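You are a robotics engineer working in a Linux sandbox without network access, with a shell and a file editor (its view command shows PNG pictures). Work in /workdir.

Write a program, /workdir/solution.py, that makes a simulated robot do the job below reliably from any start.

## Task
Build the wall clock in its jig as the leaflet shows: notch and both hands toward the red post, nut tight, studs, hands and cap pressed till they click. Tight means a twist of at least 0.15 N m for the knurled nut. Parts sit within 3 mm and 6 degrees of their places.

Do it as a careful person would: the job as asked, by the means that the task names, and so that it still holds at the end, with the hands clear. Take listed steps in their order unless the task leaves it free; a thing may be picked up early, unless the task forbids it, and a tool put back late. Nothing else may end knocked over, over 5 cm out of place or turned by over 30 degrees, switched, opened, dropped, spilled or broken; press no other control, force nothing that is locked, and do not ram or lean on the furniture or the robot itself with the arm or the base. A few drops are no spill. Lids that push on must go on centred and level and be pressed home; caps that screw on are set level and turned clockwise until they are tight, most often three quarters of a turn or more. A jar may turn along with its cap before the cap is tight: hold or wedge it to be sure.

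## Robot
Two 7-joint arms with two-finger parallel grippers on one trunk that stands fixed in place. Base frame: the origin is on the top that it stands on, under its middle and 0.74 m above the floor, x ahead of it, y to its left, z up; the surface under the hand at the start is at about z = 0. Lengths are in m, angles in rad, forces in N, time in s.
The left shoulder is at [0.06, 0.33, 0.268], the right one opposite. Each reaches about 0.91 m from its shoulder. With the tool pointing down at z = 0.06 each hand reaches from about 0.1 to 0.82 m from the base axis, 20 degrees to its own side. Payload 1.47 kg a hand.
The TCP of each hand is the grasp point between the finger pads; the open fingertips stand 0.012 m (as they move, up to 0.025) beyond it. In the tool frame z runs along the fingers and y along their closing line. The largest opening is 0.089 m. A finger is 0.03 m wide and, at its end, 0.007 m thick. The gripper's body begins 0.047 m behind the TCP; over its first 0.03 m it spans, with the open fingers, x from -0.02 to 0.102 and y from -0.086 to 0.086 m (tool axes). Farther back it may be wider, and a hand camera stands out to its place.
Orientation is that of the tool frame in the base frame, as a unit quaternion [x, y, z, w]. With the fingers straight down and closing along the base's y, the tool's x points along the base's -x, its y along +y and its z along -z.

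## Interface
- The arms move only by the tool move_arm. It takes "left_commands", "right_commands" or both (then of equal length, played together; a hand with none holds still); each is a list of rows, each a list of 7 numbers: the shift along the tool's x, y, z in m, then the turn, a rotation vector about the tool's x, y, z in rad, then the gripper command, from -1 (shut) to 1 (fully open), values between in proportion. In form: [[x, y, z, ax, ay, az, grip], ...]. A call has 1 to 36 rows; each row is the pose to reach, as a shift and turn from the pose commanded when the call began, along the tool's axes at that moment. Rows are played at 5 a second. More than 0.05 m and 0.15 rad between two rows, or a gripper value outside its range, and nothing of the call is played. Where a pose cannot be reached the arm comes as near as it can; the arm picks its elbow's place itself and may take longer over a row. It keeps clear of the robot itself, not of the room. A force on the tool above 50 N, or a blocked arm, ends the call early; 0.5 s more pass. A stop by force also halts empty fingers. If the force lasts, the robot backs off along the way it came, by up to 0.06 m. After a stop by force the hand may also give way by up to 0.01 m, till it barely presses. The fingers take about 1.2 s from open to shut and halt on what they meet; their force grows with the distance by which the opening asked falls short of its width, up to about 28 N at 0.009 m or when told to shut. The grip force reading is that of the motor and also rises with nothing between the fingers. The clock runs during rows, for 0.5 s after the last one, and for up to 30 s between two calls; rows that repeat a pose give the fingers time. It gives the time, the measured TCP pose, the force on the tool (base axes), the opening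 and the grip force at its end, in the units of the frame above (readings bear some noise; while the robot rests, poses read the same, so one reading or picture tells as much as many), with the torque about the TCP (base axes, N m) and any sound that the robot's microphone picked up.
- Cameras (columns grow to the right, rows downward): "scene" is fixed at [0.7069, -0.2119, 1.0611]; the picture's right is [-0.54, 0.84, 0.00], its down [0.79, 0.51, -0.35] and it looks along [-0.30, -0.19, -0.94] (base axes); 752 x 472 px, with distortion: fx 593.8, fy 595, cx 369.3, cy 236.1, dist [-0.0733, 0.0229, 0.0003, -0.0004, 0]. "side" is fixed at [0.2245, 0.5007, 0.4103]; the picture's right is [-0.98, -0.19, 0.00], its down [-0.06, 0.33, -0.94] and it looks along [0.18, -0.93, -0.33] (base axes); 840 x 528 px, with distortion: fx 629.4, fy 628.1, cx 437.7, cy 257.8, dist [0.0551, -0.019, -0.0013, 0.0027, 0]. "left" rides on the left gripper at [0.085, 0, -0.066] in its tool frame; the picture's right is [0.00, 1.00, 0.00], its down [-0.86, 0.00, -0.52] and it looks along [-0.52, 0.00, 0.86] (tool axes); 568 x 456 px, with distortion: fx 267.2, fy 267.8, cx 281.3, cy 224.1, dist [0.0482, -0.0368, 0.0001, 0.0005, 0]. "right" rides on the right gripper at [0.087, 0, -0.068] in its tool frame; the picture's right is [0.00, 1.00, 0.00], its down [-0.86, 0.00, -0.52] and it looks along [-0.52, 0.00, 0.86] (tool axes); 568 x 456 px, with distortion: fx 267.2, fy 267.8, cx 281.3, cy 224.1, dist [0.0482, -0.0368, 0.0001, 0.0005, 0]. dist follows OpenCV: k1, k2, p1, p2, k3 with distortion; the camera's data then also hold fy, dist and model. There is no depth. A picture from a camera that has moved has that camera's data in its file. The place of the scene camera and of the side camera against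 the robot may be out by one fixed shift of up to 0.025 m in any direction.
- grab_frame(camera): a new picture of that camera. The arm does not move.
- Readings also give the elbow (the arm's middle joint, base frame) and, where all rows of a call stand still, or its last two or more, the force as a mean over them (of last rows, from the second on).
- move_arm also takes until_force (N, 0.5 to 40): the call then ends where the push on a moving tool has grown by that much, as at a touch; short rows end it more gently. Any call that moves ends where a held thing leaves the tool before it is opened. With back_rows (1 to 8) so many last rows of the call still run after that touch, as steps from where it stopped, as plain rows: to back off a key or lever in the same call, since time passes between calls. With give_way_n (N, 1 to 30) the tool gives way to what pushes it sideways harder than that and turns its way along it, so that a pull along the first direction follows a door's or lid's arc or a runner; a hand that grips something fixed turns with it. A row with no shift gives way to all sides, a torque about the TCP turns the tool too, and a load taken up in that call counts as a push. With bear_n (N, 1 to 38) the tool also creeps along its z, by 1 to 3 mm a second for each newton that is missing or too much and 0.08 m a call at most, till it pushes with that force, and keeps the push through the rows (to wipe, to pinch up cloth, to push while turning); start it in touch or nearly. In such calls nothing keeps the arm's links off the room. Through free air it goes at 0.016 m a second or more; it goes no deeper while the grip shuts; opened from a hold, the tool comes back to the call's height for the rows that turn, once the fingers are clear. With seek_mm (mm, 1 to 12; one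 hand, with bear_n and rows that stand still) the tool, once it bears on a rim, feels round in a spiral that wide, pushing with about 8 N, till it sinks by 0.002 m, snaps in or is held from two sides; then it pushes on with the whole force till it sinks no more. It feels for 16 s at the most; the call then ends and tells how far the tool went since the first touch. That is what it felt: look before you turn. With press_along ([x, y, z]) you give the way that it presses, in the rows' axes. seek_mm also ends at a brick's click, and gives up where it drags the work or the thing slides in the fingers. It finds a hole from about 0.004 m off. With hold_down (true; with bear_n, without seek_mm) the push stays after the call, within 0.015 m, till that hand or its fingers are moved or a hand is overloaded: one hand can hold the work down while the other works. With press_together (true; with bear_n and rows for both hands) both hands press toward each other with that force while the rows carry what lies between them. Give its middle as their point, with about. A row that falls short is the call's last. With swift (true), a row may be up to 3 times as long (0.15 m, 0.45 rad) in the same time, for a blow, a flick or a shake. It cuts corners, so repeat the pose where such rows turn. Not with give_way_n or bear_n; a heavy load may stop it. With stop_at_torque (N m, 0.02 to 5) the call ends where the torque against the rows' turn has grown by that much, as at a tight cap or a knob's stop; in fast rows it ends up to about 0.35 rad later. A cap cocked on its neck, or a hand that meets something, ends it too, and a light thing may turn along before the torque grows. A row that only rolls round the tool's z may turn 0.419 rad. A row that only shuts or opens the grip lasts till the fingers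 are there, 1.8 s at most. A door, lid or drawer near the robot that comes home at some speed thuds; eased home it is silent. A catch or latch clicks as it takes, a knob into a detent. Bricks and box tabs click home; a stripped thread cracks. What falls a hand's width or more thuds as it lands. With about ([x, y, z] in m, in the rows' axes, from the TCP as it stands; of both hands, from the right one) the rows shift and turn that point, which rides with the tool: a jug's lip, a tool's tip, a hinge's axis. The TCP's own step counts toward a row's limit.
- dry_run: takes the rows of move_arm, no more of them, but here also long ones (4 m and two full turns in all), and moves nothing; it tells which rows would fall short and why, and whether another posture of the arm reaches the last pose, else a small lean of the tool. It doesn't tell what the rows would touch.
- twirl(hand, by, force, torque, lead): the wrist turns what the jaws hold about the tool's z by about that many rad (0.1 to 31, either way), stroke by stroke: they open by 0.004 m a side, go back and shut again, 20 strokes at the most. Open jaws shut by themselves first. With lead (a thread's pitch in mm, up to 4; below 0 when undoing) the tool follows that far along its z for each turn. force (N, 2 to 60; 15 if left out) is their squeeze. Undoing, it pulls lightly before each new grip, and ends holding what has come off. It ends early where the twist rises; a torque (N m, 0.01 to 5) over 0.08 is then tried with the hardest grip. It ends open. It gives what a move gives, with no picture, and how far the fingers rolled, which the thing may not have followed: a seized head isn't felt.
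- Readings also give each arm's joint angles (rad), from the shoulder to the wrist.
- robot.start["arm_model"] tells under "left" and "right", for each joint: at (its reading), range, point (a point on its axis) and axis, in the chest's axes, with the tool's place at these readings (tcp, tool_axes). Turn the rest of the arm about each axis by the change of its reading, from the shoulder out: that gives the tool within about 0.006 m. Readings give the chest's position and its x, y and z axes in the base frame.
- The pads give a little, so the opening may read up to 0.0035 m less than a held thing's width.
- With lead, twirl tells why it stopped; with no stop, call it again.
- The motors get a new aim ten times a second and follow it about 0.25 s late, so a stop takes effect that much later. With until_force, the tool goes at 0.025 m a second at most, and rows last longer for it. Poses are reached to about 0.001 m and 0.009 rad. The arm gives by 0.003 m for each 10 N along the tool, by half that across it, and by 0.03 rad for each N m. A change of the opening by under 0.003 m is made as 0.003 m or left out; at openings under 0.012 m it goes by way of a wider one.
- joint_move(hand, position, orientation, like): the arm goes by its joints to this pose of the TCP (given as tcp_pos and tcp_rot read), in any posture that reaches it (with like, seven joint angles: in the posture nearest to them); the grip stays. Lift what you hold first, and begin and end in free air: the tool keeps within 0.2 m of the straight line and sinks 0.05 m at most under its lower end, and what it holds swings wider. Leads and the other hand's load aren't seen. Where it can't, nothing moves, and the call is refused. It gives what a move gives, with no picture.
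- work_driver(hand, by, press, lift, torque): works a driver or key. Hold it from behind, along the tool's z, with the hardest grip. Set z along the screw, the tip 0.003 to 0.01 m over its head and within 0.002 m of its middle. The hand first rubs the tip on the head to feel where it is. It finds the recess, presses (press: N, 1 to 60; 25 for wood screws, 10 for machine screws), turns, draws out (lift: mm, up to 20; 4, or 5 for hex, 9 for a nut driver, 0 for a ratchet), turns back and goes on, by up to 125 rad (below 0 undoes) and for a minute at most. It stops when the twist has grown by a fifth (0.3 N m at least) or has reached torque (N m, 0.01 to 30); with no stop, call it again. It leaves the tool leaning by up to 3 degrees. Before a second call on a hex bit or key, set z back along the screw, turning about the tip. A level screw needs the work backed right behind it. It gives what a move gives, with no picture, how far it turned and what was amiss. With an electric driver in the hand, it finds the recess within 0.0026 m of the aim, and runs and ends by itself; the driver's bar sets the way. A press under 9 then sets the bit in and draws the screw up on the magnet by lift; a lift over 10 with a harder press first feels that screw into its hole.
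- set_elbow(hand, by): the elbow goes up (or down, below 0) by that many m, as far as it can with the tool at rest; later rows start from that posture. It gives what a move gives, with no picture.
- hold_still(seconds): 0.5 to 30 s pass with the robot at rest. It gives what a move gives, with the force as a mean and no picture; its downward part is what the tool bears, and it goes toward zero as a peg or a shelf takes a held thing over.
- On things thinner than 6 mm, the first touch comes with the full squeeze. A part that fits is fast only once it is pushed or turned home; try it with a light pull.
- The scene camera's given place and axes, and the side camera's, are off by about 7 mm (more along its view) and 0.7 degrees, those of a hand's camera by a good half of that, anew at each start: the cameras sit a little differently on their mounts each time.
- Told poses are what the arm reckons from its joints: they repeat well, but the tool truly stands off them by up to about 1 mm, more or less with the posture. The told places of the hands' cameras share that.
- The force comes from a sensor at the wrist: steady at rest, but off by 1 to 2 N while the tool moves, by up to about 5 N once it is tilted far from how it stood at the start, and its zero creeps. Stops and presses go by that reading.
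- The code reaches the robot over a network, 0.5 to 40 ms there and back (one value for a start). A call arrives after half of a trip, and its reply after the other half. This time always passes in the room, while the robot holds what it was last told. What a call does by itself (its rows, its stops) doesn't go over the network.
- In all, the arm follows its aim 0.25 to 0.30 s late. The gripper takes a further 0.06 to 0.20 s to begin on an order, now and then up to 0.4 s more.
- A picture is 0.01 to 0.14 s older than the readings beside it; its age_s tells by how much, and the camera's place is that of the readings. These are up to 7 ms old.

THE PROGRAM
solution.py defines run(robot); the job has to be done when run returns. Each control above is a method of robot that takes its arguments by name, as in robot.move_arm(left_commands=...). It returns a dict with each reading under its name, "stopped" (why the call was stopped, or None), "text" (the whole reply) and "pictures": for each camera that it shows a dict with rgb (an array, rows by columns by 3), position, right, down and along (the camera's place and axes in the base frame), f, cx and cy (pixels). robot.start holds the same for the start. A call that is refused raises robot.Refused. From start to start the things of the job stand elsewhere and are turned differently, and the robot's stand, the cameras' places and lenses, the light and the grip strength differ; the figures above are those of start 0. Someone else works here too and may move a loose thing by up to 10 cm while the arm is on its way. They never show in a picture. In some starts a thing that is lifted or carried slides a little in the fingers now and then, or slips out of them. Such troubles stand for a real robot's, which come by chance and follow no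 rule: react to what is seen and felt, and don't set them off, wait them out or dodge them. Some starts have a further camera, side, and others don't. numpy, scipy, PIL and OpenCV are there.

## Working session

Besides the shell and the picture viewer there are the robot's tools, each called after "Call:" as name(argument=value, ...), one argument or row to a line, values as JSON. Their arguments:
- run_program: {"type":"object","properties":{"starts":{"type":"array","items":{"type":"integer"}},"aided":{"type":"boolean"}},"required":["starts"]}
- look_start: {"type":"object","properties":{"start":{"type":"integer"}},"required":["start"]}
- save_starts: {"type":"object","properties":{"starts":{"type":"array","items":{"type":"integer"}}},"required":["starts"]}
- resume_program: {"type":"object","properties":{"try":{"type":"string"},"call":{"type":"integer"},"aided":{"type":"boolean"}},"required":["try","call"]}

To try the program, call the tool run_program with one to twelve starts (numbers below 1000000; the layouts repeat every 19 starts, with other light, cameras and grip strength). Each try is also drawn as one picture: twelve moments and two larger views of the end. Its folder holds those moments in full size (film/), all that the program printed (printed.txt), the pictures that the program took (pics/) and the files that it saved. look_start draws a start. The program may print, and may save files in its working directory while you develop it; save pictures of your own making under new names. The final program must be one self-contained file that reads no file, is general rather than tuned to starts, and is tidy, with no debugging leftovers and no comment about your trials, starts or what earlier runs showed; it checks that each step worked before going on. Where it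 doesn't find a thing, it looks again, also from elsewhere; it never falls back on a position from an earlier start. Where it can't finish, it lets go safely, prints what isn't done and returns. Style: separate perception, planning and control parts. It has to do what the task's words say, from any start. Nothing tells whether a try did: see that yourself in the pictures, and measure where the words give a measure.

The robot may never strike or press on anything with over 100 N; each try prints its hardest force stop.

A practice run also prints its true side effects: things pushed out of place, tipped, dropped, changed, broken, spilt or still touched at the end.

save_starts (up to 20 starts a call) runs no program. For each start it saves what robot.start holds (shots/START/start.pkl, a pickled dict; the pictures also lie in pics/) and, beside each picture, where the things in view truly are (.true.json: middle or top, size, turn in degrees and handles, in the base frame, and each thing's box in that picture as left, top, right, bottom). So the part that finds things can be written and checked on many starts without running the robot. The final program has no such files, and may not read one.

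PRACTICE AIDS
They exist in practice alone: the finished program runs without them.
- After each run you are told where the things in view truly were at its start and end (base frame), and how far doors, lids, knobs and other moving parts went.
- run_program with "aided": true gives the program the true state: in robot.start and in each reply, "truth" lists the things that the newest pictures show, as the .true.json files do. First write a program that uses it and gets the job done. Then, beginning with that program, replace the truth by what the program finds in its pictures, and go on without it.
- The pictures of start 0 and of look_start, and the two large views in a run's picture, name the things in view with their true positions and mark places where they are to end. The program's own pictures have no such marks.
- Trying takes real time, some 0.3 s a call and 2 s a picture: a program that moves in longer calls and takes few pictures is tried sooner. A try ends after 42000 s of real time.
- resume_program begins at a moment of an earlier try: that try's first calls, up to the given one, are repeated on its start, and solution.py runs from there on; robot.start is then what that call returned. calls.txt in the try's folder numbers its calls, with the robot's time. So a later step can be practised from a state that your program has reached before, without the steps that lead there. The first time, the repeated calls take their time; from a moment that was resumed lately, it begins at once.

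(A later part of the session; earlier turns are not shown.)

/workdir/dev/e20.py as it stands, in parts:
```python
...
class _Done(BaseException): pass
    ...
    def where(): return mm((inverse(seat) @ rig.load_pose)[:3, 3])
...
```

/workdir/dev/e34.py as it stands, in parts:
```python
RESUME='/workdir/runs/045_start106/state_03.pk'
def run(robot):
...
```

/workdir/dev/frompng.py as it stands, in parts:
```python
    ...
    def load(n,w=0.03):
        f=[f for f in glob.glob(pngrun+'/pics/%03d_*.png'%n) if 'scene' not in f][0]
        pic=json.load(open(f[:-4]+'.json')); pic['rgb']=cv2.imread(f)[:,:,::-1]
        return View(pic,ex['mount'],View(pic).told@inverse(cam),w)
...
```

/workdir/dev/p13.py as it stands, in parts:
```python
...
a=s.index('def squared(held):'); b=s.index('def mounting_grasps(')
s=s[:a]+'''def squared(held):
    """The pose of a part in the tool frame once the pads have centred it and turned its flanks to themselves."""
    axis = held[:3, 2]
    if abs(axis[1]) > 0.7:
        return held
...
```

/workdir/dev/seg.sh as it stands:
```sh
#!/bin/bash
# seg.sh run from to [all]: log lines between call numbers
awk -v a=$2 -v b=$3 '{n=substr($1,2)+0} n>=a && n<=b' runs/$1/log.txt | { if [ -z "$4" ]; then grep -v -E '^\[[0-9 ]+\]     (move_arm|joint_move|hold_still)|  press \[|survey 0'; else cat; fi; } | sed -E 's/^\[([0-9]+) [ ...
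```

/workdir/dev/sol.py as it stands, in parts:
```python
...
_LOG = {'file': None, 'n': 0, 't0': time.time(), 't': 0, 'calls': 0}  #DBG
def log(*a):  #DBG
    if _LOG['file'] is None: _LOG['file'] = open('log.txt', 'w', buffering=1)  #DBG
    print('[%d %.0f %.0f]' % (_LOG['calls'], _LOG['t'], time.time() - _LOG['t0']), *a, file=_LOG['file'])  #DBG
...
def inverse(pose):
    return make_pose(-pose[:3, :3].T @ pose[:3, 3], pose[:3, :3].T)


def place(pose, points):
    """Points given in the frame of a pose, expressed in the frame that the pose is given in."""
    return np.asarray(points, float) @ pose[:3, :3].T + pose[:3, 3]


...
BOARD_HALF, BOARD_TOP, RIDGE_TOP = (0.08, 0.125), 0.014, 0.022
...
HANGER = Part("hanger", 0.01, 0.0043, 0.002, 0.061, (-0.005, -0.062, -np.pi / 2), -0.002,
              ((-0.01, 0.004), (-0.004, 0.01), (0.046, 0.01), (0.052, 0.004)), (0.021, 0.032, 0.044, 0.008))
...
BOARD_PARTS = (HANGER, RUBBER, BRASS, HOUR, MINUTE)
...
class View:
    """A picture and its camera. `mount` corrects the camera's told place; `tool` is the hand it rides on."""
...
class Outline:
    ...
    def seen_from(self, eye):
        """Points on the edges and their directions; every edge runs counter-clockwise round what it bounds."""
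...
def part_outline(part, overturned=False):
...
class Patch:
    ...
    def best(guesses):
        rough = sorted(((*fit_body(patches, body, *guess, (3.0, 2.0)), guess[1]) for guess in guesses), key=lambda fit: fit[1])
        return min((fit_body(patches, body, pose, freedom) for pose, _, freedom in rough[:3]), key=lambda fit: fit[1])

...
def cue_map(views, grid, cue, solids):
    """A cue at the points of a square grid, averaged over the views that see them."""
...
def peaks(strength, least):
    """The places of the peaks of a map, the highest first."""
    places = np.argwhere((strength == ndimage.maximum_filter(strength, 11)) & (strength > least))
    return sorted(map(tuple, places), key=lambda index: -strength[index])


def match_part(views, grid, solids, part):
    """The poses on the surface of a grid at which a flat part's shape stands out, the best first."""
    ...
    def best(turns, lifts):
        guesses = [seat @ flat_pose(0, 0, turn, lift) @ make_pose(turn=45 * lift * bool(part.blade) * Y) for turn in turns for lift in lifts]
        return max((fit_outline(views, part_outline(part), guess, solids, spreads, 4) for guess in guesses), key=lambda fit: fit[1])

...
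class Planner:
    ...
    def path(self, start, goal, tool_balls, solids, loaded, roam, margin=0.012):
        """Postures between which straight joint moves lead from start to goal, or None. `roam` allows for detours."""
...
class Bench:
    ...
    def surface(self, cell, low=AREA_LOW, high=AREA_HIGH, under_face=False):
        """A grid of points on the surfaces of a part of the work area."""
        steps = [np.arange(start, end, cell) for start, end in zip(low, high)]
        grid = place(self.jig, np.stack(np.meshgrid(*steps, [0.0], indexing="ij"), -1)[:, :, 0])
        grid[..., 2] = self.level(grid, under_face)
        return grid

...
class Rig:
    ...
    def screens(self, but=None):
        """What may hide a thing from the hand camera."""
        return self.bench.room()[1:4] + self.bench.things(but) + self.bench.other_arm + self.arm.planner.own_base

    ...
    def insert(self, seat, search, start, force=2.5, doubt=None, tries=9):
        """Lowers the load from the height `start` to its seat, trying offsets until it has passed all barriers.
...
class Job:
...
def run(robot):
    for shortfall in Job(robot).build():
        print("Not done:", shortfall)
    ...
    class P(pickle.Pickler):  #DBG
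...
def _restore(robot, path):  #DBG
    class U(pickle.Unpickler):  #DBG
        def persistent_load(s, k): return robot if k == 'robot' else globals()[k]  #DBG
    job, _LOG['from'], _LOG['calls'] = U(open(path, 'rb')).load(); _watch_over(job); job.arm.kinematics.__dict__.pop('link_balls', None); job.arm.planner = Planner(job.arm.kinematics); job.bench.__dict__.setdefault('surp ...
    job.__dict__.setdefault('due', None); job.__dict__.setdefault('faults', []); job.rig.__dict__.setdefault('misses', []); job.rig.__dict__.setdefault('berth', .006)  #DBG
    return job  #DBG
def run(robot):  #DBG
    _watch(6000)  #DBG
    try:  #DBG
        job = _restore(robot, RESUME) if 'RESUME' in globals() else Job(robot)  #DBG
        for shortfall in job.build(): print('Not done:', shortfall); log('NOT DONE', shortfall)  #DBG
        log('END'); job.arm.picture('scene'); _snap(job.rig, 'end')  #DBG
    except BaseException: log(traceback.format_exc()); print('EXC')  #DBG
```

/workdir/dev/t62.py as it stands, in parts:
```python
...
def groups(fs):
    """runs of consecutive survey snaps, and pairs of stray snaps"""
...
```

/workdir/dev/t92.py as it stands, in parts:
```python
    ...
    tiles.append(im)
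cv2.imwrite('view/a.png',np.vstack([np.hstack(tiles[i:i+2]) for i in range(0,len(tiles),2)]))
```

```bash
cd /workdir && nproc; sed -n '/^class View/,/^class Outline/p' src/20_perception.py | head -120; grep -n "def surface" -A16 src/32_bench.py; grep -n "def level" -A14 src/32_bench.py; grep -n "def gap_under" -A28 src/32_bench.py; sed -n '/^def part_outline/,/^def [a-oq-z]/p' src/20_perception.py; grep -n "^def best_fit" -A12 src/2*.py
```

```text
2
class View:
    """A picture and its camera. `mount` corrects the camera's told place; `tool` is the hand it rides on."""

    def __init__(self, picture, mount=np.eye(4), tool=None, opening=FULL_OPENING):
        self.image = np.asarray(picture["rgb"], np.float32)
        self.size = np.array(self.image.shape[1::-1])
        axes = np.array([picture["right"], picture["down"], picture["along"]], float).T
        self.told = make_pose(picture["position"], Rotation.from_matrix(axes).as_matrix())
        self.pose = self.told @ mount
        self.focal = np.array([picture["f"], picture.get("fy", picture["f"])], float)
        self.centre = np.array([picture["cx"], picture["cy"]], float)
        self.distortion = np.array(picture.get("dist", np.zeros(5)), float)
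        self.tool, self.opening = tool, opening

    @property
    def eye(self):
        return self.pose[:3, 3]

    def moved_to(self, tool):
        """The same hand camera with the tool elsewhere, to tell beforehand what it would see."""
        view = copy.copy(self)
        view.tool, view.pose = tool, tool @ inverse(self.tool) @ self.pose
        return view

    def remounted(self, mount):
        view = copy.copy(self)
        view.pose = self.told @ mount
        return view

    def project(self, points, pose=None):
        """Pixels of points in the base frame; those behind or far beside the camera land outside the picture."""
        pose = self.pose if pose is None else pose
        local = (np.asarray(points, float) - pose[:3, 3]) @ pose[:3, :3]
        depth = np.maximum(local[..., 2], np.hypot(local[..., 0], local[..., 1]) / 1.7 + 1e-9)
        x, y = local[..., 0] / depth, local[..., 1] / depth
        k1, k2, p1, p2, k3 = self.distortion
        square = x * x + y * y
        capped = np.minimum(square, 1.9)
        radial = 1 + capped * (k1 + capped * (k2 + capped * k3))
        return np.stack([x * radial + 2 * p1 * x * y + p2 * (square + 2 * x * x),
                         y * radial + 2 * p2 * x * y + p1 * (square + 2 * y * y)], -1) * self.focal + self.centre

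    def rays(self, pixels):
        pixels = np.asarray(pixels, float)
        flat = cv2.undistortPoints(((pixels - self.centre) / self.focal).reshape(-1, 1, 2), np.eye(3), self.distortion)
        return unit(np.c_[flat.reshape(-1, 2), np.ones(len(flat))] @ self.pose[:3, :3].T).reshape(*pixels.shape[:-1], 3)

    def on_level(self, pixels, height):
        rays = self.rays(pixels)
        return self.eye + rays * ((height - self.eye[2]) / np.minimum(rays[..., 2], -1e-6))[..., None]

    def scale(self, point):
        """Pixels per metre at a point."""
        return self.focal[0] / max((point - self.eye) @ self.pose[:3, 2], 0.02)

    @cached_property
    def cues(self):
        return colour_cues(self)

    def on_grid(self, cue, points, cell):
        """A colour cue at the points of a grid, averaged over cells of this size."""
        blur = 0.3 * cell * self.focal[0] / max(self.eye[2] * 1.2, 0.1)
        return sample(cv2.GaussianBlur(self.cues[cue], (0, 0), blur), self.project(points))

    def open_area(self, margin=0.002):
        """1 where the gripper does not stand in the picture, else 0."""
        area = np.ones(self.image.shape[:2], np.float32)
        if self.tool is not None:
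            balls = gripper_balls(self.opening)
            balls = balls[(balls[:, 2] > -0.08) & (balls[:, 0] < 0.03)]
            centres = place(self.tool, balls[:, :3])
            for centre, pixel, radius in zip(centres, self.project(centres), balls[:, 3]):
                cv2.circle(area, tuple(np.round(pixel).astype(int).tolist()),
                           int(1.1 * (radius + margin) * self.scale(centre)), 0, -1)
        return area

    def sees(self, points, solids, margin=0.002, growth=-0.0003):
        """Which points lie in the picture, with neither the gripper nor a solid in front."""
        points = np.asarray(points, float)
        return (sample(self.open_area(margin), self.project(points)) > 0.99) & ~hidden(solids, self.eye, points, growth)


def sample(image, pixels):
    """Interpolated values of an image at pixels of any shape; 0 outside."""
    flat = np.asarray(pixels, np.float32).reshape(-1, 2)
    padding = ((0, -len(flat) % 512), (0, 0))
    padded = np.pad(flat, padding).reshape(-1, 512, 2) if len(flat) else np.zeros((1, 1, 2), "f")
    values = cv2.remap(image, padded, None, cv2.INTER_LINEAR, borderMode=cv2.BORDER_CONSTANT)
    return values.reshape(-1, *image.shape[2:])[:len(flat)].reshape(*np.shape(pixels)[:-1], *image.shape[2:])


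# ----------------------------------------------------------------------------------------------------------------------
# Fitting the edges of a known shape to pictures
# ----------------------------------------------------------------------------------------------------------------------

class Outline:
182:    def surface(self, cell, low=AREA_LOW, high=AREA_HIGH, under_face=False):
183-        """A grid of points on the surfaces of a part of the work area."""
184-        steps = [np.arange(start, end, cell) for start, end in zip(low, high)]
185-        grid = place(self.jig, np.stack(np.meshgrid(*steps, [0.0], indexing="ij"), -1)[:, :, 0])
186-        grid[..., 2] = self.level(grid, under_face)
187-        return grid
188-
189-    def in_the_way(self, item):
190-        """Whether a loose part lies where the face would hinder its pick, or where the hand has to pass."""
191-        room = 0.17 if item.body is STUD_BODY else 0.135
192-        return (np.linalg.norm((item.centre - self.jig[:3, 3])[:2]) < room
193-                or distance_to(self.reserved, item.centre) < item.body.reach + 0.006)
194-
195-    def free_spots(self, near, shoulder):
196-        """Open spots on the bench top, within easy reach, at which to put a loose part down; the nearest first."""
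197-        spots = self.surface(0.02, (-0.24, -0.52), (0.3, 0.36)).reshape(-1, 3)
198-        solids = self.obstacles()[1:] + [Column(shoulder, 0.068, 0, 1)]
129:    def level(self, points, under_face=False):
130-        """The height of the surface on which a loose part would lie at these points."""
131-        points = np.asarray(points, float)
132-        level = np.zeros(points.shape[:-1])
133-        for solid in jig_solids(self.jig)[:1] + (board_solids(self.board)[:1] if self.board is not None else []):
134-            inside = solid.distance(points * (1, 1, 0) + solid.pose[2, 3] * Z) < 0
135-            level = np.where(inside, 2 * solid.half[2], level)
136-        if self.dial is None or under_face:
137-            return level
138-        on_face = np.linalg.norm((points - self.dial[:3, 3])[..., :2], axis=-1) < FACE_RADIUS
139-        return np.where(on_face, self.dial[2, 3], level)
140-
141-    def gap_under(self, part, pose):
142-        """How far a flat part at this pose is from anything that could bear it."""
143-        return distance_to(self.room()[:1] + self.things(self.leaflet), place(pose, part.corners)).min()
--
151:    def level_under(self, item):
152-        """The height of the surface that a loose part rests on; it may be higher than that under its middle."""
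153-        points = item.centre + np.array([(0, 0, 0), *ring(0.004, 0)])
154-        levels = np.r_[self.level(points), self.level(points, under_face=True)]
155-        return float(levels[np.argmin(np.abs(levels - item.body.underside(item.pose)))])
156-
157-    def way_out(self, tool, balls):
158-        """The level shift that brings the spheres of a tool out from under the face."""
159-        face, centres = self.face if self.dial is None else self.dial, place(tool, balls[:, :3])
160-        if face is None:
161-            return np.zeros(3)
162-        outward = (centres - face[:3, 3]) * (1, 1, 0)
163-        depths = (FACE_RADIUS + balls[:, 3] + 0.003 - np.linalg.norm(outward, axis=1)) * (centres[:, 2] < face[2, 3] - FACE_THICKNESS)
164-        return unit(outward[np.argmax(depths)]) * max(depths.max(), 0)
165-
141:    def gap_under(self, part, pose):
142-        """How far a flat part at this pose is from anything that could bear it."""
143-        return distance_to(self.room()[:1] + self.things(self.leaflet), place(pose, part.corners)).min()
144-
145-    def resting(self, part, pose):
146-        """The measured pose of a flat part, made level if it nearly is, and brought down onto what bears it."""
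147-        if pose[2, 2] > np.cos(0.06 if part.blade else 0.12):
148-            pose = flat_pose(*pose[:2, 3], yaw_of(pose), place(pose, part.middle)[2] - part.height / 2)
149-        return shifted(pose, -np.clip(self.gap_under(part, pose), -0.003, 0.003) * Z)
150-
151-    def level_under(self, item):
152-        """The height of the surface that a loose part rests on; it may be higher than that under its middle."""
153-        points = item.centre + np.array([(0, 0, 0), *ring(0.004, 0)])
154-        levels = np.r_[self.level(points), self.level(points, under_face=True)]
155-        return float(levels[np.argmin(np.abs(levels - item.body.underside(item.pose)))])
156-
157-    def way_out(self, tool, balls):
158-        """The level shift that brings the spheres of a tool out from under the face."""
159-        face, centres = self.face if self.dial is None else self.dial, place(tool, balls[:, :3])
160-        if face is None:
161-            return np.zeros(3)
162-        outward = (centres - face[:3, 3]) * (1, 1, 0)
163-        depths = (FACE_RADIUS + balls[:, 3] + 0.003 - np.linalg.norm(outward, axis=1)) * (centres[:, 2] < face[2, 3] - FACE_THICKNESS)
164-        return unit(outward[np.argmax(depths)]) * max(depths.max(), 0)
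165-
166-    def neighbours(self, item):
167-        return [other.ball for other in self.loose if other is not item]
168-
169-    def readiness(self, item):
def part_outline(part, overturned=False):
    outline, top = Outline(0.0012), 0.0 if overturned else part.height
    if part is not CAP:
        outline.circle((0, 0), part.hole, top)
    if part is not HANGER:
        outline.circle((0, 0), part.radius, top)
    for (start, end), side in itertools.product(zip(part.blade, part.blade[1:]), (-1, 1)):
        start, end = (np.array([x, side * y, min(top, 0.0018)]) for x, y in (start, end))
        if part is HANGER:
            if start[1] == end[1]:
                outline.line(start, end)
        elif start[0] > 0:
            outline.line(start + max(0.009 - start[0], 0) * unit(end - start), end)
    if part is HANGER:
        outline.circle((0.042, 0), 0.0033, part.height)
        for x in (part.blade[0][0], part.blade[-1][0]):
            outline.line((x, -0.004, part.height), (x, 0.004, part.height))
    return outline


def locate_shaft(views, guess, stack, solids):
src/24_search.py:87:def best_fit(views, outline, guesses, spreads, solids=()):
src/24_search.py-88-    """The guess that, once fitted, is borne out best, and the share of its edges that was found."""
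src/24_search.py-89-    fits = [fit_outline(views, outline, guess, solids, spreads, reach=12, reaches=(6, 4, 2.5)) for guess in guesses]
src/24_search.py-90-    pose = max(fits, key=lambda fit: fit[1])[0]
src/24_search.py-91-    return fit_outline(views, outline, pose, solids, spreads)
src/24_search.py-92-
src/24_search.py-93-
src/24_search.py-94-def find_leaflet(views, jig, solids):
src/24_search.py-95-    guesses = search(views, LEAFLET_MARKS, (0.1, -0.3), (0.4, 0.3), np.radians(np.arange(-30, 31, 2)), jig, count=4)
src/24_search.py-96-    foot = Outline(0.006).line((0, -LEAFLET_HALF_WIDTH, 0.003), (0, LEAFLET_HALF_WIDTH, 0.003))
src/24_search.py-97-    pose, support = best_fit(views, foot, [pose for _, pose in guesses], (0.02, 1e-6, 1e-6, 1e-6, 1e-6, 0.1), solids)
src/24_search.py-98-
src/24_search.py-99-    def edge_step(trial):
```

```bash
cd /workdir && sed -n '/^class Part/,/^class Body/p' src/10_models.py | head -70; grep -n "^HANGER\|^RUBBER\|^BRASS\|^HOUR\|^MINUTE" -A1 src/10_models.py; sed -n '/^class Outline/,/def projected/p' src/20_perception.py; cat > dev/t94.py <<'EOF'
import sys, glob, pickle, re, os, numpy as np
sys.path.insert(0,'dev')
import sol; from sol import *
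sol.log=lambda *a:None
from multiprocessing import Pool
class R: pass
def V(f,m=None):
    d=pickle.load(open(f,'rb')); return View(d['pic'],d['mount'] if m is None else m,d['tool'],d['w'])
def work(run):
    if not os.path.exists(run+'/state_01.pk'): return None
    job=sol._restore(R(),run+'/state_01.pk'); b=job.bench; n=sol._LOG['calls']
    views=[V(f,job.rig.mount) for f in sorted(glob.glob(run+'/*_survey.pkl')) if int(os.path.basename(f)[:4])<=n]
    mid=place(inverse(b.jig),b.board[:3,3])[:2]; grid=b.surface(.002,mid-.15,mid+.15); grid[...,2]=np.where(grid[...,2]>.012,RIDGE_TOP-.001,grid[...,2])
    out=[]
    for part in BOARD_PARTS:
        pose=b.waiting.pop(part); S=job.rig.screens(b.board)
        match_part(views,grid,S,part); best=sol._LOG['odd'][1]; b.waiting[part]=pose
        d=np.linalg.norm((grid-place(pose,part.middle))[...,:2],axis=-1)
        out.append('%s %.2f/%.2f'%(part.name[:3],best[d<.008].max(),best[d>.04].max()))
    return run[-3:]+' '+' '.join(out)
if __name__=='__main__':
  with Pool(2) as P:
    for r in P.imap(work,sorted(glob.glob('runs/05[569]_*')+glob.glob('runs/065*'))):
        if r: print(r)
EOF
time python3 dev/t94.py
```

```text
class Part:
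    """A part that goes on the shaft. Its frame lies in its underside, at the hole, with x toward its long end."""
    name: str
    radius: float
    hole: float
    height: float
    seat: float  # height of its underside in the finished clock
    slot: tuple = None  # x, y and yaw on the parts board
    tips: float = 0.0  # how high above its underside the fingertips should stand
    blade: tuple = ()  # half of the outline of its long end
    grips: tuple = (0.0,)  # the places along its x where it can be taken, the best first

    @property
    def middle(self):
        return np.array([np.mean([x for x, _ in self.blade]) if self.blade else 0.0, 0.0, self.height / 2])

    @property
    def corners(self):
        hub = [self.radius * heading(angle) + z * Z for angle in np.arange(12) * np.pi / 6 for z in (0, self.height)]
        return np.array(hub + [(x, side * y, z) for x, y in self.blade for side in (-1, 1) for z in (0, 0.002)])

    def underside(self, pose):
        return place(pose, self.corners)[:, 2].min()

    def margin(self, x, y):
        """About how far points in its plane lie outside its outline."""
        margin = np.hypot(x, y) - self.radius
        if not self.blade:
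            return margin
        xs, ys = zip(*self.blade)
        return np.minimum(margin, np.max([np.abs(y) - np.interp(x, xs, ys), xs[0] - x, x - xs[-1]], 0))


HANGER = Part("hanger", 0.01, 0.0043, 0.002, 0.061, (-0.005, -0.062, -np.pi / 2), -0.002,
              ((-0.01, 0.004), (-0.004, 0.01), (0.046, 0.01), (0.052, 0.004)), (0.021, 0.032, 0.044, 0.008))
RUBBER = Part("rubber washer", 0.0105, 0.0044, 0.003, 0.063, (-0.005, 0.1, 0.0), -0.002)
BRASS = Part("brass washer", 0.01, 0.0043, 0.002, 0.072, (-0.005, 0.048, 0.0), -0.003)
NUT = Part("nut", 0.0125, 0.004, 0.009, 0.074)
HOUR = Part("hour hand", 0.007, 0.0026, 0.007, 0.086, (0.052, 0.09, -np.pi / 2), 0.001,
            ((-0.015, 0.0043), (0.004, 0.003), (0.036, 0.0055), (0.051, 0.0)))
MINUTE = Part("minute hand", 0.007, 0.00175, 0.007, 0.093, (0.052, -0.02, -np.pi / 2), 0.001,
              ((-0.015, 0.0043), (0.004, 0.003), (0.05, 0.004), (0.071, 0.0)))
CAP = Part("cap", 0.0065, 0.0015, 0.011, 0.1)
FACE = Part("clock face", FACE_RADIUS, 0.0046, FACE_THICKNESS, 0.066)
BOARD_PARTS = (HANGER, RUBBER, BRASS, HOUR, MINUTE)
SKEW_LIMIT = np.radians(5.5)


@dataclass(frozen=True)
class Body:
61:HANGER = Part("hanger", 0.01, 0.0043, 0.002, 0.061, (-0.005, -0.062, -np.pi / 2), -0.002,
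62-              ((-0.01, 0.004), (-0.004, 0.01), (0.046, 0.01), (0.052, 0.004)), (0.021, 0.032, 0.044, 0.008))
63:RUBBER = Part("rubber washer", 0.0105, 0.0044, 0.003, 0.063, (-0.005, 0.1, 0.0), -0.002)
64:BRASS = Part("brass washer", 0.01, 0.0043, 0.002, 0.072, (-0.005, 0.048, 0.0), -0.003)
65-NUT = Part("nut", 0.0125, 0.004, 0.009, 0.074)
66:HOUR = Part("hour hand", 0.007, 0.0026, 0.007, 0.086, (0.052, 0.09, -np.pi / 2), 0.001,
67-            ((-0.015, 0.0043), (0.004, 0.003), (0.036, 0.0055), (0.051, 0.0)))
68:MINUTE = Part("minute hand", 0.007, 0.00175, 0.007, 0.093, (0.052, -0.02, -np.pi / 2), 0.001,
69-              ((-0.015, 0.0043), (0.004, 0.003), (0.05, 0.004), (0.071, 0.0)))
class Outline:
    """The edges of a shape, in the shape's own frame."""

    def __init__(self, spacing):
        self.spacing = spacing
        self.fixed, self.columns = [], []

    def line(self, start, end):
        start, end = np.array(start, float), np.array(end, float)
        count = max(2, int(np.linalg.norm(end - start) / self.spacing))
        shares = (np.arange(count)[:, None] + 0.5) / count
        self.fixed.append((start + shares * (end - start), np.tile(unit(end - start), (count, 1))))
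        return self

    def polygon(self, corners, z):
        for start, end in zip(corners, [*corners[1:], corners[0]]):
            self.line((*start, z), (*end, z))
        return self

    def rectangle(self, low, high, z):
        return self.polygon([(low[0], low[1]), (high[0], low[1]), (high[0], high[1]), (low[0], high[1])], z)

    def circle(self, centre, radius, z, start=0.0, end=2 * np.pi):
        count = max(int(radius * (end - start) / self.spacing), int(2.6 * (end - start)), 2)
        angles = start + (np.arange(count) + 0.5) / count * (end - start)
        cos, sin = np.cos(angles), np.sin(angles)
        self.fixed.append((np.c_[centre[0] + radius * cos, centre[1] + radius * sin, 0 * cos + z], np.c_[-sin, cos, 0 * cos]))
        return self

    def column(self, centre, radius, low, high):
        """The two sides of an upright cylinder, which depend on where it is seen from."""
        self.columns.append((np.array([*centre, 0.0]), radius, low, high))
        return self

    def seen_from(self, eye):
        """Points on the edges and their directions; every edge runs counter-clockwise round what it bounds."""
        parts = list(self.fixed)
        for centre, radius, low, high in self.columns:
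            away = (eye - centre)[:2]
            if np.linalg.norm(away) > 2 * radius:
                count = max(3, int(2 * (high - low) / self.spacing))
                heights = low + (np.arange(count)[:, None] + 0.5) / count * (high - low)
                for side in (-1, 1):
                    yaw = np.arctan2(away[1], away[0]) + side * np.arccos(radius / np.linalg.norm(away))
                    parts.append((centre + radius * heading(yaw) + heights * Z, np.tile(side * Z, (count, 1))))
        self.ids = np.concatenate([np.full(len(p[0]), i) for i, p in enumerate(parts)])  #DBG
        return np.concatenate([part[0] for part in parts]), np.concatenate([part[1] for part in parts])


class Edges:
    """The visible edge points of an outline in one view, and where the picture shows them."""

    def __init__(self, view, outline, pose, solids, image=None, margin=0.002):
        points, directions = outline.seen_from(place(inverse(pose), view.eye))
        seen = view.sees(place(pose, points), solids, margin)
        self.view, self.points, self.directions = view, points[seen], directions[seen]
        self.image = view.image if image is None else image
        self.found = self.normals = self.weights = None
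        self.ids = outline.ids[seen]  #DBG

    def contrast(self, pixels, normals):
        """The step in colour across edges with these normals."""
        along = normals[..., ::-1] * (1, -1)
        step = sum(sample(self.image, pixels + 0.75 * normals + slide * along)
                   - sample(self.image, pixels - 0.75 * normals + slide * along) for slide in (-1.0, 0.0, 1.0)) / 3
        inside = np.all((pixels > 2) & (pixels < self.view.size - 3), -1)
        return (np.maximum(step, 0) if self.image.ndim == 2 else np.linalg.norm(step, axis=-1)) * inside

    def projected(self, pose, camera=None):
211 han 0.40/0.12 rub 0.38/0.27 bra 0.78/0.52 hou 0.76/0.28 min 0.89/0.39
212 han 0.57/0.11 rub 0.35/0.20 bra 0.28/0.39 hou 0.46/0.14 min 0.78/0.38
214 han 0.72/0.16 rub 0.48/0.63 bra 0.82/0.84 hou 0.36/0.25 min 0.80/0.39
215 han 0.67/0.12 rub 0.44/0.24 bra 0.57/0.28 hou 0.64/0.23 min 0.66/0.32
216 han 0.33/0.15 rub 0.49/0.33 bra 0.77/0.77 hou 0.72/0.28 min 0.76/0.34
217 han 0.54/0.16 rub 0.48/0.09 bra 0.83/0.12 hou 0.78/0.29 min 0.77/0.39
218 han 0.47/0.09 rub 0.47/0.11 bra 0.84/0.15 hou 0.62/0.27 min 0.78/0.34
220 han 0.51/0.13 rub 0.49/0.19 bra 0.73/0.23 hou 0.71/0.30 min 0.80/0.37
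222 han 0.28/0.11 rub 0.43/0.10 bra 0.81/0.14 hou 0.82/0.35 min 0.84/0.40
224 han 0.27/0.13 rub 0.49/0.29 bra 0.44/0.67 hou 0.78/0.33 min 0.87/0.41
225 han 0.57/0.11 rub 0.49/0.08 bra 0.40/0.08 hou 0.75/0.28 min 0.80/0.37
226 han 0.56/0.15 rub 0.42/0.26 bra 0.77/0.59 hou 0.79/0.33 min 0.80/0.38
228 han 0.46/0.10 rub 0.56/0.15 bra 0.78/0.21 hou 0.82/0.32 min 0.82/0.41
229 han 0.47/0.11 rub 0.55/0.19 bra 0.39/0.38 hou 0.75/0.28 min 0.85/0.40
230 han 0.41/0.15 rub 0.33/0.28 bra 0.72/0.52 hou 0.69/0.26 min 0.86/0.38
232 han 0.34/0.10 rub 0.42/0.11 bra 0.71/0.16 hou 0.59/0.24 min 0.78/0.36
235 han 0.36/0.18 rub 0.40/0.43 bra 0.71/0.70 hou 0.69/0.23 min 0.84/0.39
238 han 0.58/0.12 rub 0.46/0.14 bra 0.69/0.14 hou 0.70/0.25 min 0.79/0.36
240 han 0.43/0.17 rub 0.44/0.44 bra 0.48/0.58 hou 0.68/0.33 min 0.78/0.36
241 han 0.33/0.15 rub 0.25/0.07 bra 0.79/0.31 hou 0.79/0.32 min 0.83/0.40
242 han 0.55/0.11 rub 0.51/0.18 bra 0.81/0.41 hou 0.74/0.28 min 0.72/0.35
243 han 0.38/0.14 rub 0.53/0.30 bra 0.78/0.62 hou 0.81/0.32 min 0.84/0.39
245 han 0.36/0.17 rub 0.46/0.39 bra 0.68/0.54 hou 0.76/0.30 min 0.76/0.35
246 han 0.64/0.11 rub 0.54/0.38 bra 0.79/0.62 hou 0.27/0.20 min 0.79/0.37
247 han 0.57/0.12 rub 0.49/0.11 bra 0.82/0.14 hou 0.60/0.18 min 0.83/0.39
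249 han 0.43/0.16 rub 0.30/0.21 bra 0.73/0.45 hou 0.75/0.30 min 0.89/0.40
250 han 0.53/0.09 rub 0.47/0.16 bra 0.48/0.38 hou 0.77/0.30 min 0.66/0.35
251 han 0.60/0.15 rub 0.42/0.19 bra 0.73/0.22 hou 0.41/0.19 min 0.77/0.34
252 han 0.74/0.16 rub 0.46/0.62 bra 0.85/0.80 hou 0.34/0.23 min 0.55/0.30
253 han 0.22/0.17 rub 0.38/0.23 bra 0.75/0.35 hou 0.69/0.27 min 0.73/0.33
254 han 0.34/0.16 rub 0.25/0.40 bra 0.77/0.58 hou 0.67/0.24 min 0.82/0.37
255 han 0.69/0.14 rub 0.52/0.11 bra 0.77/0.13 hou 0.80/0.32 min 0.78/0.38
256 han 0.39/0.10 rub 0.47/0.15 bra 0.76/0.18 hou 0.73/0.30 min 0.79/0.39
257 han 0.82/0.16 rub 0.46/0.06 bra 0.88/0.10 hou 0.71/0.28 min 0.81/0.37
258 han 0.50/0.14 rub 0.56/0.19 bra 0.77/0.27 hou 0.72/0.31 min 0.81/0.37
259 han 0.45/0.15 rub 0.40/0.49 bra 0.41/0.63 hou 0.72/0.31 min 0.79/0.36
260 han 0.33/0.19 rub 0.37/0.09 bra 0.82/0.17 hou 0.80/0.32 min 0.82/0.40
261 han 0.31/0.11 rub 0.47/0.23 bra 0.79/0.44 hou 0.75/0.31 min 0.75/0.36
262 han 0.19/0.20 rub 0.42/0.40 bra 0.24/0.69 hou 0.73/0.31 min 0.86/0.38
263 han 0.61/0.13 rub 0.50/0.12 bra 0.27/0.15 hou 0.51/0.20 min 0.82/0.38
264 han 0.48/0.20 rub 0.42/0.25 bra 0.74/0.55 hou 0.79/0.32 min 0.77/0.36
265 han 0.52/0.18 rub 0.53/0.45 bra 0.76/0.68 hou 0.78/0.30 min 0.84/0.38
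266 han 0.65/0.14 rub 0.57/0.13 bra 0.80/0.18 hou 0.76/0.29 min 0.79/0.37
267 han 0.38/0.14 rub 0.47/0.13 bra 0.72/0.22 hou 0.80/0.33 min 0.74/0.33
268 han 0.39/0.11 rub 0.31/0.29 bra 0.77/0.54 hou 0.71/0.29 min 0.82/0.35
269 han 0.61/0.11 rub 0.32/0.18 bra 0.25/0.44 hou 0.58/0.21 min 0.74/0.38
270 han 0.52/0.11 rub 0.47/0.13 bra 0.80/0.14 hou 0.49/0.22 min 0.81/0.37
real	0m16.177s
user	0m30.856s
sys	0m0.355s
```

```bash
cd /workdir && sed -n 95,167p src/34_grasps.py; grep -l "DROPPED hanger\|DROPPED brass\|DROPPED rubber" runs/*/log.txt; grep "DROPPED hanger\|DROPPED brass\|DROPPED rubber" runs/*/log.txt | cut -c1-100; cat > dev/t95.py <<'EOF'
import sys, glob, pickle, re, os, time, numpy as np
sys.path.insert(0,'dev')
import sol; from sol import *
sol.log=lambda *a:None
from t94 import V,R
def edge_cue(part, basis, colours, seen, cell):
    logs=np.log(colours+25)
    slope=np.gradient(logs,axis=0)+1j*np.gradient(logs,axis=1)
    field=(slope**2).sum(-1); field=field/(np.abs(field)+EPS**2)*ndimage.binary_erosion(seen)
    points,directions=part_outline(part).seen_from(Z)
    points=((points-part.middle)@(1,1j,0))/cell; normals=1j*(directions@(1,1j,0)); r=int(np.abs(points).max())+2
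    scores=[]
    for turn in np.exp(1j*np.radians(np.arange(0,180,6))):
        k=np.zeros((2*r+1,)*2,complex); p=points*turn+r*(1+1j)
        np.add.at(k,(np.rint(p.real).astype(int),np.rint(p.imag).astype(int)),(normals*turn)**2/len(points))
        scores.append(cv2.filter2D(field.real,-1,k.real.copy())+cv2.filter2D(field.imag,-1,k.imag.copy()))
    return cv2.GaussianBlur(cv2.dilate(np.max(scores,0),np.ones((5,5),np.uint8)),(0,0),1)
EPS=.08
if __name__=='__main__':
  run='runs/065_start270'; job=sol._restore(R(),run+'/state_03.pk'); b=job.bench; del b.waiting[HANGER]
  truth=np.array([.442,.202,.008]); tiles=[]
  fs=sorted(glob.glob(run+'/*_survey.pkl')+glob.glob(run+'/*_enter_part.pkl')); groups=[[]]
  for f in fs:
    n=int(os.path.basename(f)[:4])
    if not 170<n<480: continue
    if 'survey' in f: groups[-1].append(f)
    elif groups[-1]: groups.append([])
  for g in groups[:6]:
    views=[V(f) for f in g]; grid=b.surface(.002); S=job.rig.screens(b.board)+[i.ball for i in b.loose]
    for EPS in (.04,.08,.16):
      t=time.time(); m=cue_map(views,grid+.003*Z,partial(edge_cue,HANGER,None),S)
      print(len(g),EPS,[(round(float(m[i]),2),int(1e3*np.linalg.norm((grid[i]-truth)[:2]))) for i in peaks(m,.05)[:5]],round(time.time()-t,1))
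      if EPS==.08: tiles.append(np.clip(m*600,0,255))
  cv2.imwrite('view/a.png',np.vstack([np.hstack(tiles[:3]),np.hstack(tiles[3:6])]))
EOF
python3 dev/t95.py
```

```text
            tool, grounded = shifted(tool, -sinks[free - 1] * Z), free < len(sinks)
            across, upward, ahead = place(inverse(tool), edge).T
            hold = part.height * np.mean((np.abs(across) < FINGER_HALF_WIDTH) & (ahead < PAD_END))
            if hold > 0.0006:
                cost = (2.2 * abs(lean) ** 0.5 + 1500 * max(0.0018 - hold, 0) + 0.5 * grounded + 0.2 * rank
                        + 30 * abs(offset) * (lean == 0) + 1.0 * (gap < 0.01)
                        + skew_cost * abs(np.sin(turn)) + 3 * abs(upward[-1] - upward[0]) / part.height)
                grasps.append(Grasp(tool, width, gap, cost, 0.0 if grounded else None, True))
    return distinct(grasps, 70, 0.4) if awkward else distinct(grasps, 14, 0.1)


def blade_grasps(part, pose, solids):
    """The grasps of a clock hand at the widest part of its blade; they serve to get it out of a tight spot."""
    x, half_width = part.blade[-2]
    return part_grasps(replace(part, radius=half_width, height=0.002, tips=-0.002, grips=(x,)), pose, solids, True)


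def mounting_grasps(item, level):
    """The grasps in which a loose part can be mounted; there are none if it lies the wrong way."""
    foot = item.centre * (1, 1, 0) + (level + 0.001) * Z
    if item.body is STUD_BODY:
        along = np.arctan2(item.axis[1], item.axis[0])
        tools = [fingers_at(foot, along, 0, STUD_OFFSET)] if abs(item.axis[2]) < 0.15 else []
    else:
        tools = [fingers_at(foot + 0.001 * Z, yaw) for yaw in ALL_ROUND] if item.axis[2] > 0.98 else []
    return [Grasp(tool, item.body.width) for tool in tools]


def regrasp(body, pose):
    """A grasp in which a loose part could be mounted once it has been let go at this pose and has come to rest."""
    axis = pose[:3, 2] * (1, 1, 0) + 1e-6 * X if body is STUD_BODY else Z
    return mounting_grasps(Item(body, axis_pose(body, place(pose, body.middle), axis)), 0.004)[0]


def bites(item):
    """The ways for the jaws to shut on a loose part: yaws, turns away from them, line of touch, width and cost."""
    body, along = item.body, np.arctan2(item.axis[1], item.axis[0])
    flank = place(item.pose, np.linspace(0, body.height, 21)[:, None] * Z)
    if abs(item.axis[2]) > 0.97:
        yield [0.0], np.arange(48) * np.pi / 24, flank, body.width, np.zeros(48)
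    else:
        turns = np.array([0, -0.2, 0.2, -0.4, 0.4] if body is STUD_BODY else [0.0])
        yield [along, along + np.pi], turns, flank, body.width, 2 * np.abs(turns)
    if body is STUD_BODY and abs(item.axis[2]) < 0.15:
        ends = place(item.pose, (body.height - STUD_PIN) / 2 * Z) + np.linspace(-0.002, 0.002, 9)[:, None] * Z
        yield [along - np.pi / 2, along + np.pi / 2], np.zeros(1), ends, body.height + STUD_PIN, np.full(1, 0.8)


def shifting_grasps(item, level, gap, solids):
    """The best grasps of any kind, the jaws open by `gap` more than the part is wide, that keep the gripper clear."""
    solids = [solid for solid in solids if solid.distance(item.centre) < 0.3]
    best_offset = STUD_OFFSET if item.body is STUD_BODY and abs(item.axis[2]) > 0.97 else 0.0
    leans = np.outer((0.3, 0.6, 0.85, 1.05), (-1, 1)).ravel().tolist() + [0.0]
    offsets = np.outer((0.006, 0.0105, 0.013), (-1, 1)).ravel().tolist() + [0.0]
    grasps = []
    for yaws, turns, touch, width, turn_costs in bites(item):
        middle, balls = touch.mean(0), gripper_balls(width + gap)
        spins = np.array([turned(np.eye(4), middle, turn * Z) for turn in turns])
        for yaw, lean, offset, lift in itertools.product(yaws, leans, offsets, (0.001, 0.003, 0.005)):
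            tool = fingers_at(middle, yaw, lean, offset)
            tool = tool @ make_pose(Z * (lowest_corner(tool) - level - lift) / np.cos(lean))
            x, _, z = place(inverse(tool), touch).T
            on_pads = (np.abs(x) < FINGER_HALF_WIDTH - 0.002) & (z < PAD_END)
            hold = np.linalg.norm(touch[-1] - touch[0]) * np.mean(on_pads)
            if hold > 0.0035:
                tools = spins @ tool
                centres = np.einsum("nab,mb->nma", tools[:, :3, :3], balls[:, :3]) + tools[:, None, :3, 3] + 0.0025 * Z
                clearances = (distance_to(solids, centres) - balls[:, 3]).min(1)
                costs = (0.8 * abs(lean) + 25 * abs(offset - best_offset) + 150 * max(0.007 - hold, 0) + turn_costs
                         + 500 * np.maximum(0.0035 - clearances, 0) + 0.0075 / gap)
                grasps += [Grasp(tools[index], width, gap, costs[index]) for index in np.flatnonzero(clearances > 0.0002)]
    return distinct(grasps, 60, 0.4)

runs/045_start106/log.txt
runs/055_start226/log.txt
runs/056_start245/log.txt
runs/065_start270/log.txt
runs/045_start106/log.txt:[434 581 664] DROPPED brass washer at [-208.47  122.54  154.69]
runs/055_start226/log.txt:[150 219 301] DROPPED hanger at [-166.53 -279.51  136.42]
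runs/055_start226/log.txt:[196 273 338] DROPPED hanger at [-194.98 -265.     33.73]
runs/056_start245/log.txt:[150 234 328] DROPPED hanger at [ -0.24  -0.72 127.2 ]
runs/065_start270/log.txt:[161 237 348] DROPPED hanger at [  38.66 -184.81  109.78]
4 0.04 [(0.57, 1), (0.42, 150), (0.38, 23), (0.36, 237), (0.35, 230)] 1.8
4 0.08 [(0.49, 1), (0.34, 25), (0.33, 150), (0.31, 223), (0.31, 217)] 1.8
4 0.16 [(0.37, 1), (0.3, 24), (0.25, 57), (0.25, 112), (0.25, 76)] 1.9
4 0.04 [(0.53, 1), (0.44, 159), (0.42, 147), (0.41, 221), (0.4, 25)] 1.9
4 0.08 [(0.49, 1), (0.4, 159), (0.37, 115), (0.37, 25), (0.36, 147)] 1.7
4 0.16 [(0.41, 1), (0.34, 159), (0.33, 116), (0.33, 53), (0.33, 25)] 1.7
4 0.04 [(0.52, 3), (0.36, 25), (0.36, 228), (0.35, 114), (0.35, 149)] 1.8
4 0.08 [(0.47, 3), (0.32, 25), (0.32, 149), (0.31, 115), (0.31, 122)] 1.7
4 0.16 [(0.38, 3), (0.28, 137), (0.28, 31), (0.27, 122), (0.27, 165)] 1.7
11 0.04 [(0.49, 2), (0.44, 224), (0.37, 251), (0.36, 218), (0.36, 26)] 4.6
11 0.08 [(0.44, 2), (0.39, 224), (0.35, 246), (0.34, 26), (0.32, 207)] 4.9
11 0.16 [(0.36, 2), (0.33, 227), (0.31, 246), (0.31, 26), (0.29, 208)] 4.7
11 0.04 [(0.45, 18), (0.45, 2), (0.44, 227), (0.42, 153), (0.39, 180)] 4.6
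11 0.08 [(0.42, 2), (0.4, 227), (0.36, 157), (0.35, 117), (0.35, 182)] 4.5
11 0.16 [(0.35, 4), (0.32, 227), (0.31, 157), (0.3, 117), (0.3, 182)] 4.6
11 0.04 [(0.45, 1), (0.44, 406), (0.44, 220), (0.41, 219), (0.41, 382)] 4.6
11 0.08 [(0.41, 1), (0.37, 406), (0.37, 230), (0.37, 218), (0.36, 117)] 4.7
11 0.16 [(0.34, 0), (0.33, 104), (0.31, 117), (0.3, 230), (0.28, 212)] 4.7[ WARN:0@58.284] global loadsave.cpp:1063 imwrite_ Unsupported depth image for selected encoder is fallbacked to CV_8U.
```

```bash
cd /workdir && W=150 bash dev/seg.sh 055_start226 148 240 | grep -v survey | head -30; W=150 bash dev/seg.sh 056_start245 148 175 | head; cat > dev/t96.py <<'EOF'
import sys, glob, pickle, re, os, time, numpy as np
sys.path.insert(0,'dev')
import sol; from sol import *
sol.log=lambda *a:None
from t94 import V,R
import t95
from multiprocessing import Pool
t95.EPS=.06
def work(run):
    if not os.path.exists(run+'/state_01.pk'): return None
    job=sol._restore(R(),run+'/state_01.pk'); b=job.bench; n=sol._LOG['calls']
    views=[V(f,job.rig.mount) for f in sorted(glob.glob(run+'/*_survey.pkl')) if int(os.path.basename(f)[:4])<=n]
    grid=b.surface(.002); pose=b.waiting.pop(HANGER); S=job.rig.screens(b.board)+[i.ball for i in b.loose]
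    match_part(views,grid,S,HANGER); col=cv2.dilate(sol._LOG['odd'][1],np.ones((5,5)))
    e=cue_map(views,grid+.003*Z,partial(t95.edge_cue,HANGER,None),S)
    d=np.linalg.norm((grid-place(pose,HANGER.middle))[...,:2],axis=-1); out=[]
    for m in (col,e,e+.3*col,e+col):
        v=m[d<.01].max(); out.append((v,sum(m[i]>v and d[i]>.035 for i in peaks(m,.05))))
    return out
if __name__=='__main__':
  with Pool(2) as P: res=np.array([r for r in P.map(work,sorted(glob.glob('runs/05[569]_*')+glob.glob('runs/065*'))) if r])
  for k in range(4): print(np.sort(res[:,k,0]).round(2)[[0,1,2,5,23,-1]], res[:,k,1].astype(int))
EOF
time python3 dev/t96.py
```

```text
148 refused Refused: it found no way there; nothing moved
150 RAISED the hanger slipped out of the fingers
150 TROUBLE the hanger slipped out of the fingers 
150 DROPPED hanger at [-166.53 -279.51 136.42]
170 match [0.82]
176 match [0.47 0.4 0.18]
176 fits [0.95, 0.76]
176 stray hanger [-195.25 -265.19 0.16] [ 0.067 -0.030 0.997] 0.954 1.0 -0.59
177 sighting ways 6
187 part hanger [-0.34 -0.02 -0.51] -0.187 1.0 lean 51.566 cost 3.824 0.176
188 scene [ 0.08 -2.3 16.59] -0.487 0.899 0.899
190 take: touched True short 0.84
192 held [-20.6 -0.54 18.06] 20.1
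195 RAISED the hanger slipped out of the fingers
195 TROUBLE the hanger slipped out of the fingers 
196 DROPPED hanger at [-194.98 -265. 33.73]
216 match [0.68]
222 match [0.36 0.18]
222 fits [0.83, 0.72]
222 stray hanger [-192.47 -265.06 1.54] [-0.042 -0.008 0.999] 0.834 1.0 1.09
223 sighting ways 6
231 part hanger [ 0.32 -0.41 0.2 ] -0.517 0.827 lean 51.566 cost 4.401 0.139
232 scene [ 0.01 -2.4 16.22] -0.484 0.899 0.899
237 take: touched True short 0.83
239 held [11.67 -0.02 58.95] 20.1
149 RAISED the hanger slipped out of the fingers
149 TROUBLE the hanger slipped out of the fingers 
150 DROPPED hanger at [ -0.24 -0.72 127.2 ]
164 shaft [0.23 0. 0.49] 0.656 2
164 seated hanger [ 0.04 0.09 21.96] [-7.252 35.465 -2.103] 0.923
170 shaft [ 0.12 -0.49 -2.27] 0.553 2
170 seated hanger [ 0.38 0.27 20.71] [-7.823 35.286 -2.088] 0.903
174 push 4 [ 0.35 -0.34 0.02]
[0.18 0.25 0.26 0.29 0.45 0.76] [ 50   0   0   0  90  35  35  50 125 105  25  50  25  25  50 140 115   0  50  50  25 180  75   0  25  25  25   0   0 285 170   0 125   0  75  25  61 165 301   0  50  50  25  75  25   0  25]
[0.29 0.36 0.41 0.45 0.56 0.7 ] [0 0 0 0 0 0 0 0 0 4 0 0 0 0 0 0 0 0 0 0 0 1 0 0 0 0 0 0 0 0 0 0 0 0 0 0 0 0 0 0 0 0 0 0 0 0 0]
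[0.38 0.46 0.46 0.53 0.69 0.93] [0 0 0 0 0 0 0 0 0 2 0 0 0 0 0 0 0 0 0 0 0 0 0 0 0 0 0 0 0 0 0 0 0 0 0 0 0 0 0 0 0 0 0 0 0 0 0]
[0.57 0.58 0.67 0.75 0.98 1.46] [0 0 0 0 0 0 0 0 0 2 0 0 0 0 0 0 0 0 0 0 0 0 0 0 0 0 0 0 0 1 0 0 0 0 0 0 0 0 1 0 0 0 0 0 0 0 0]
real	1m43.355s
user	3m15.797s
sys	0m3.162s
```

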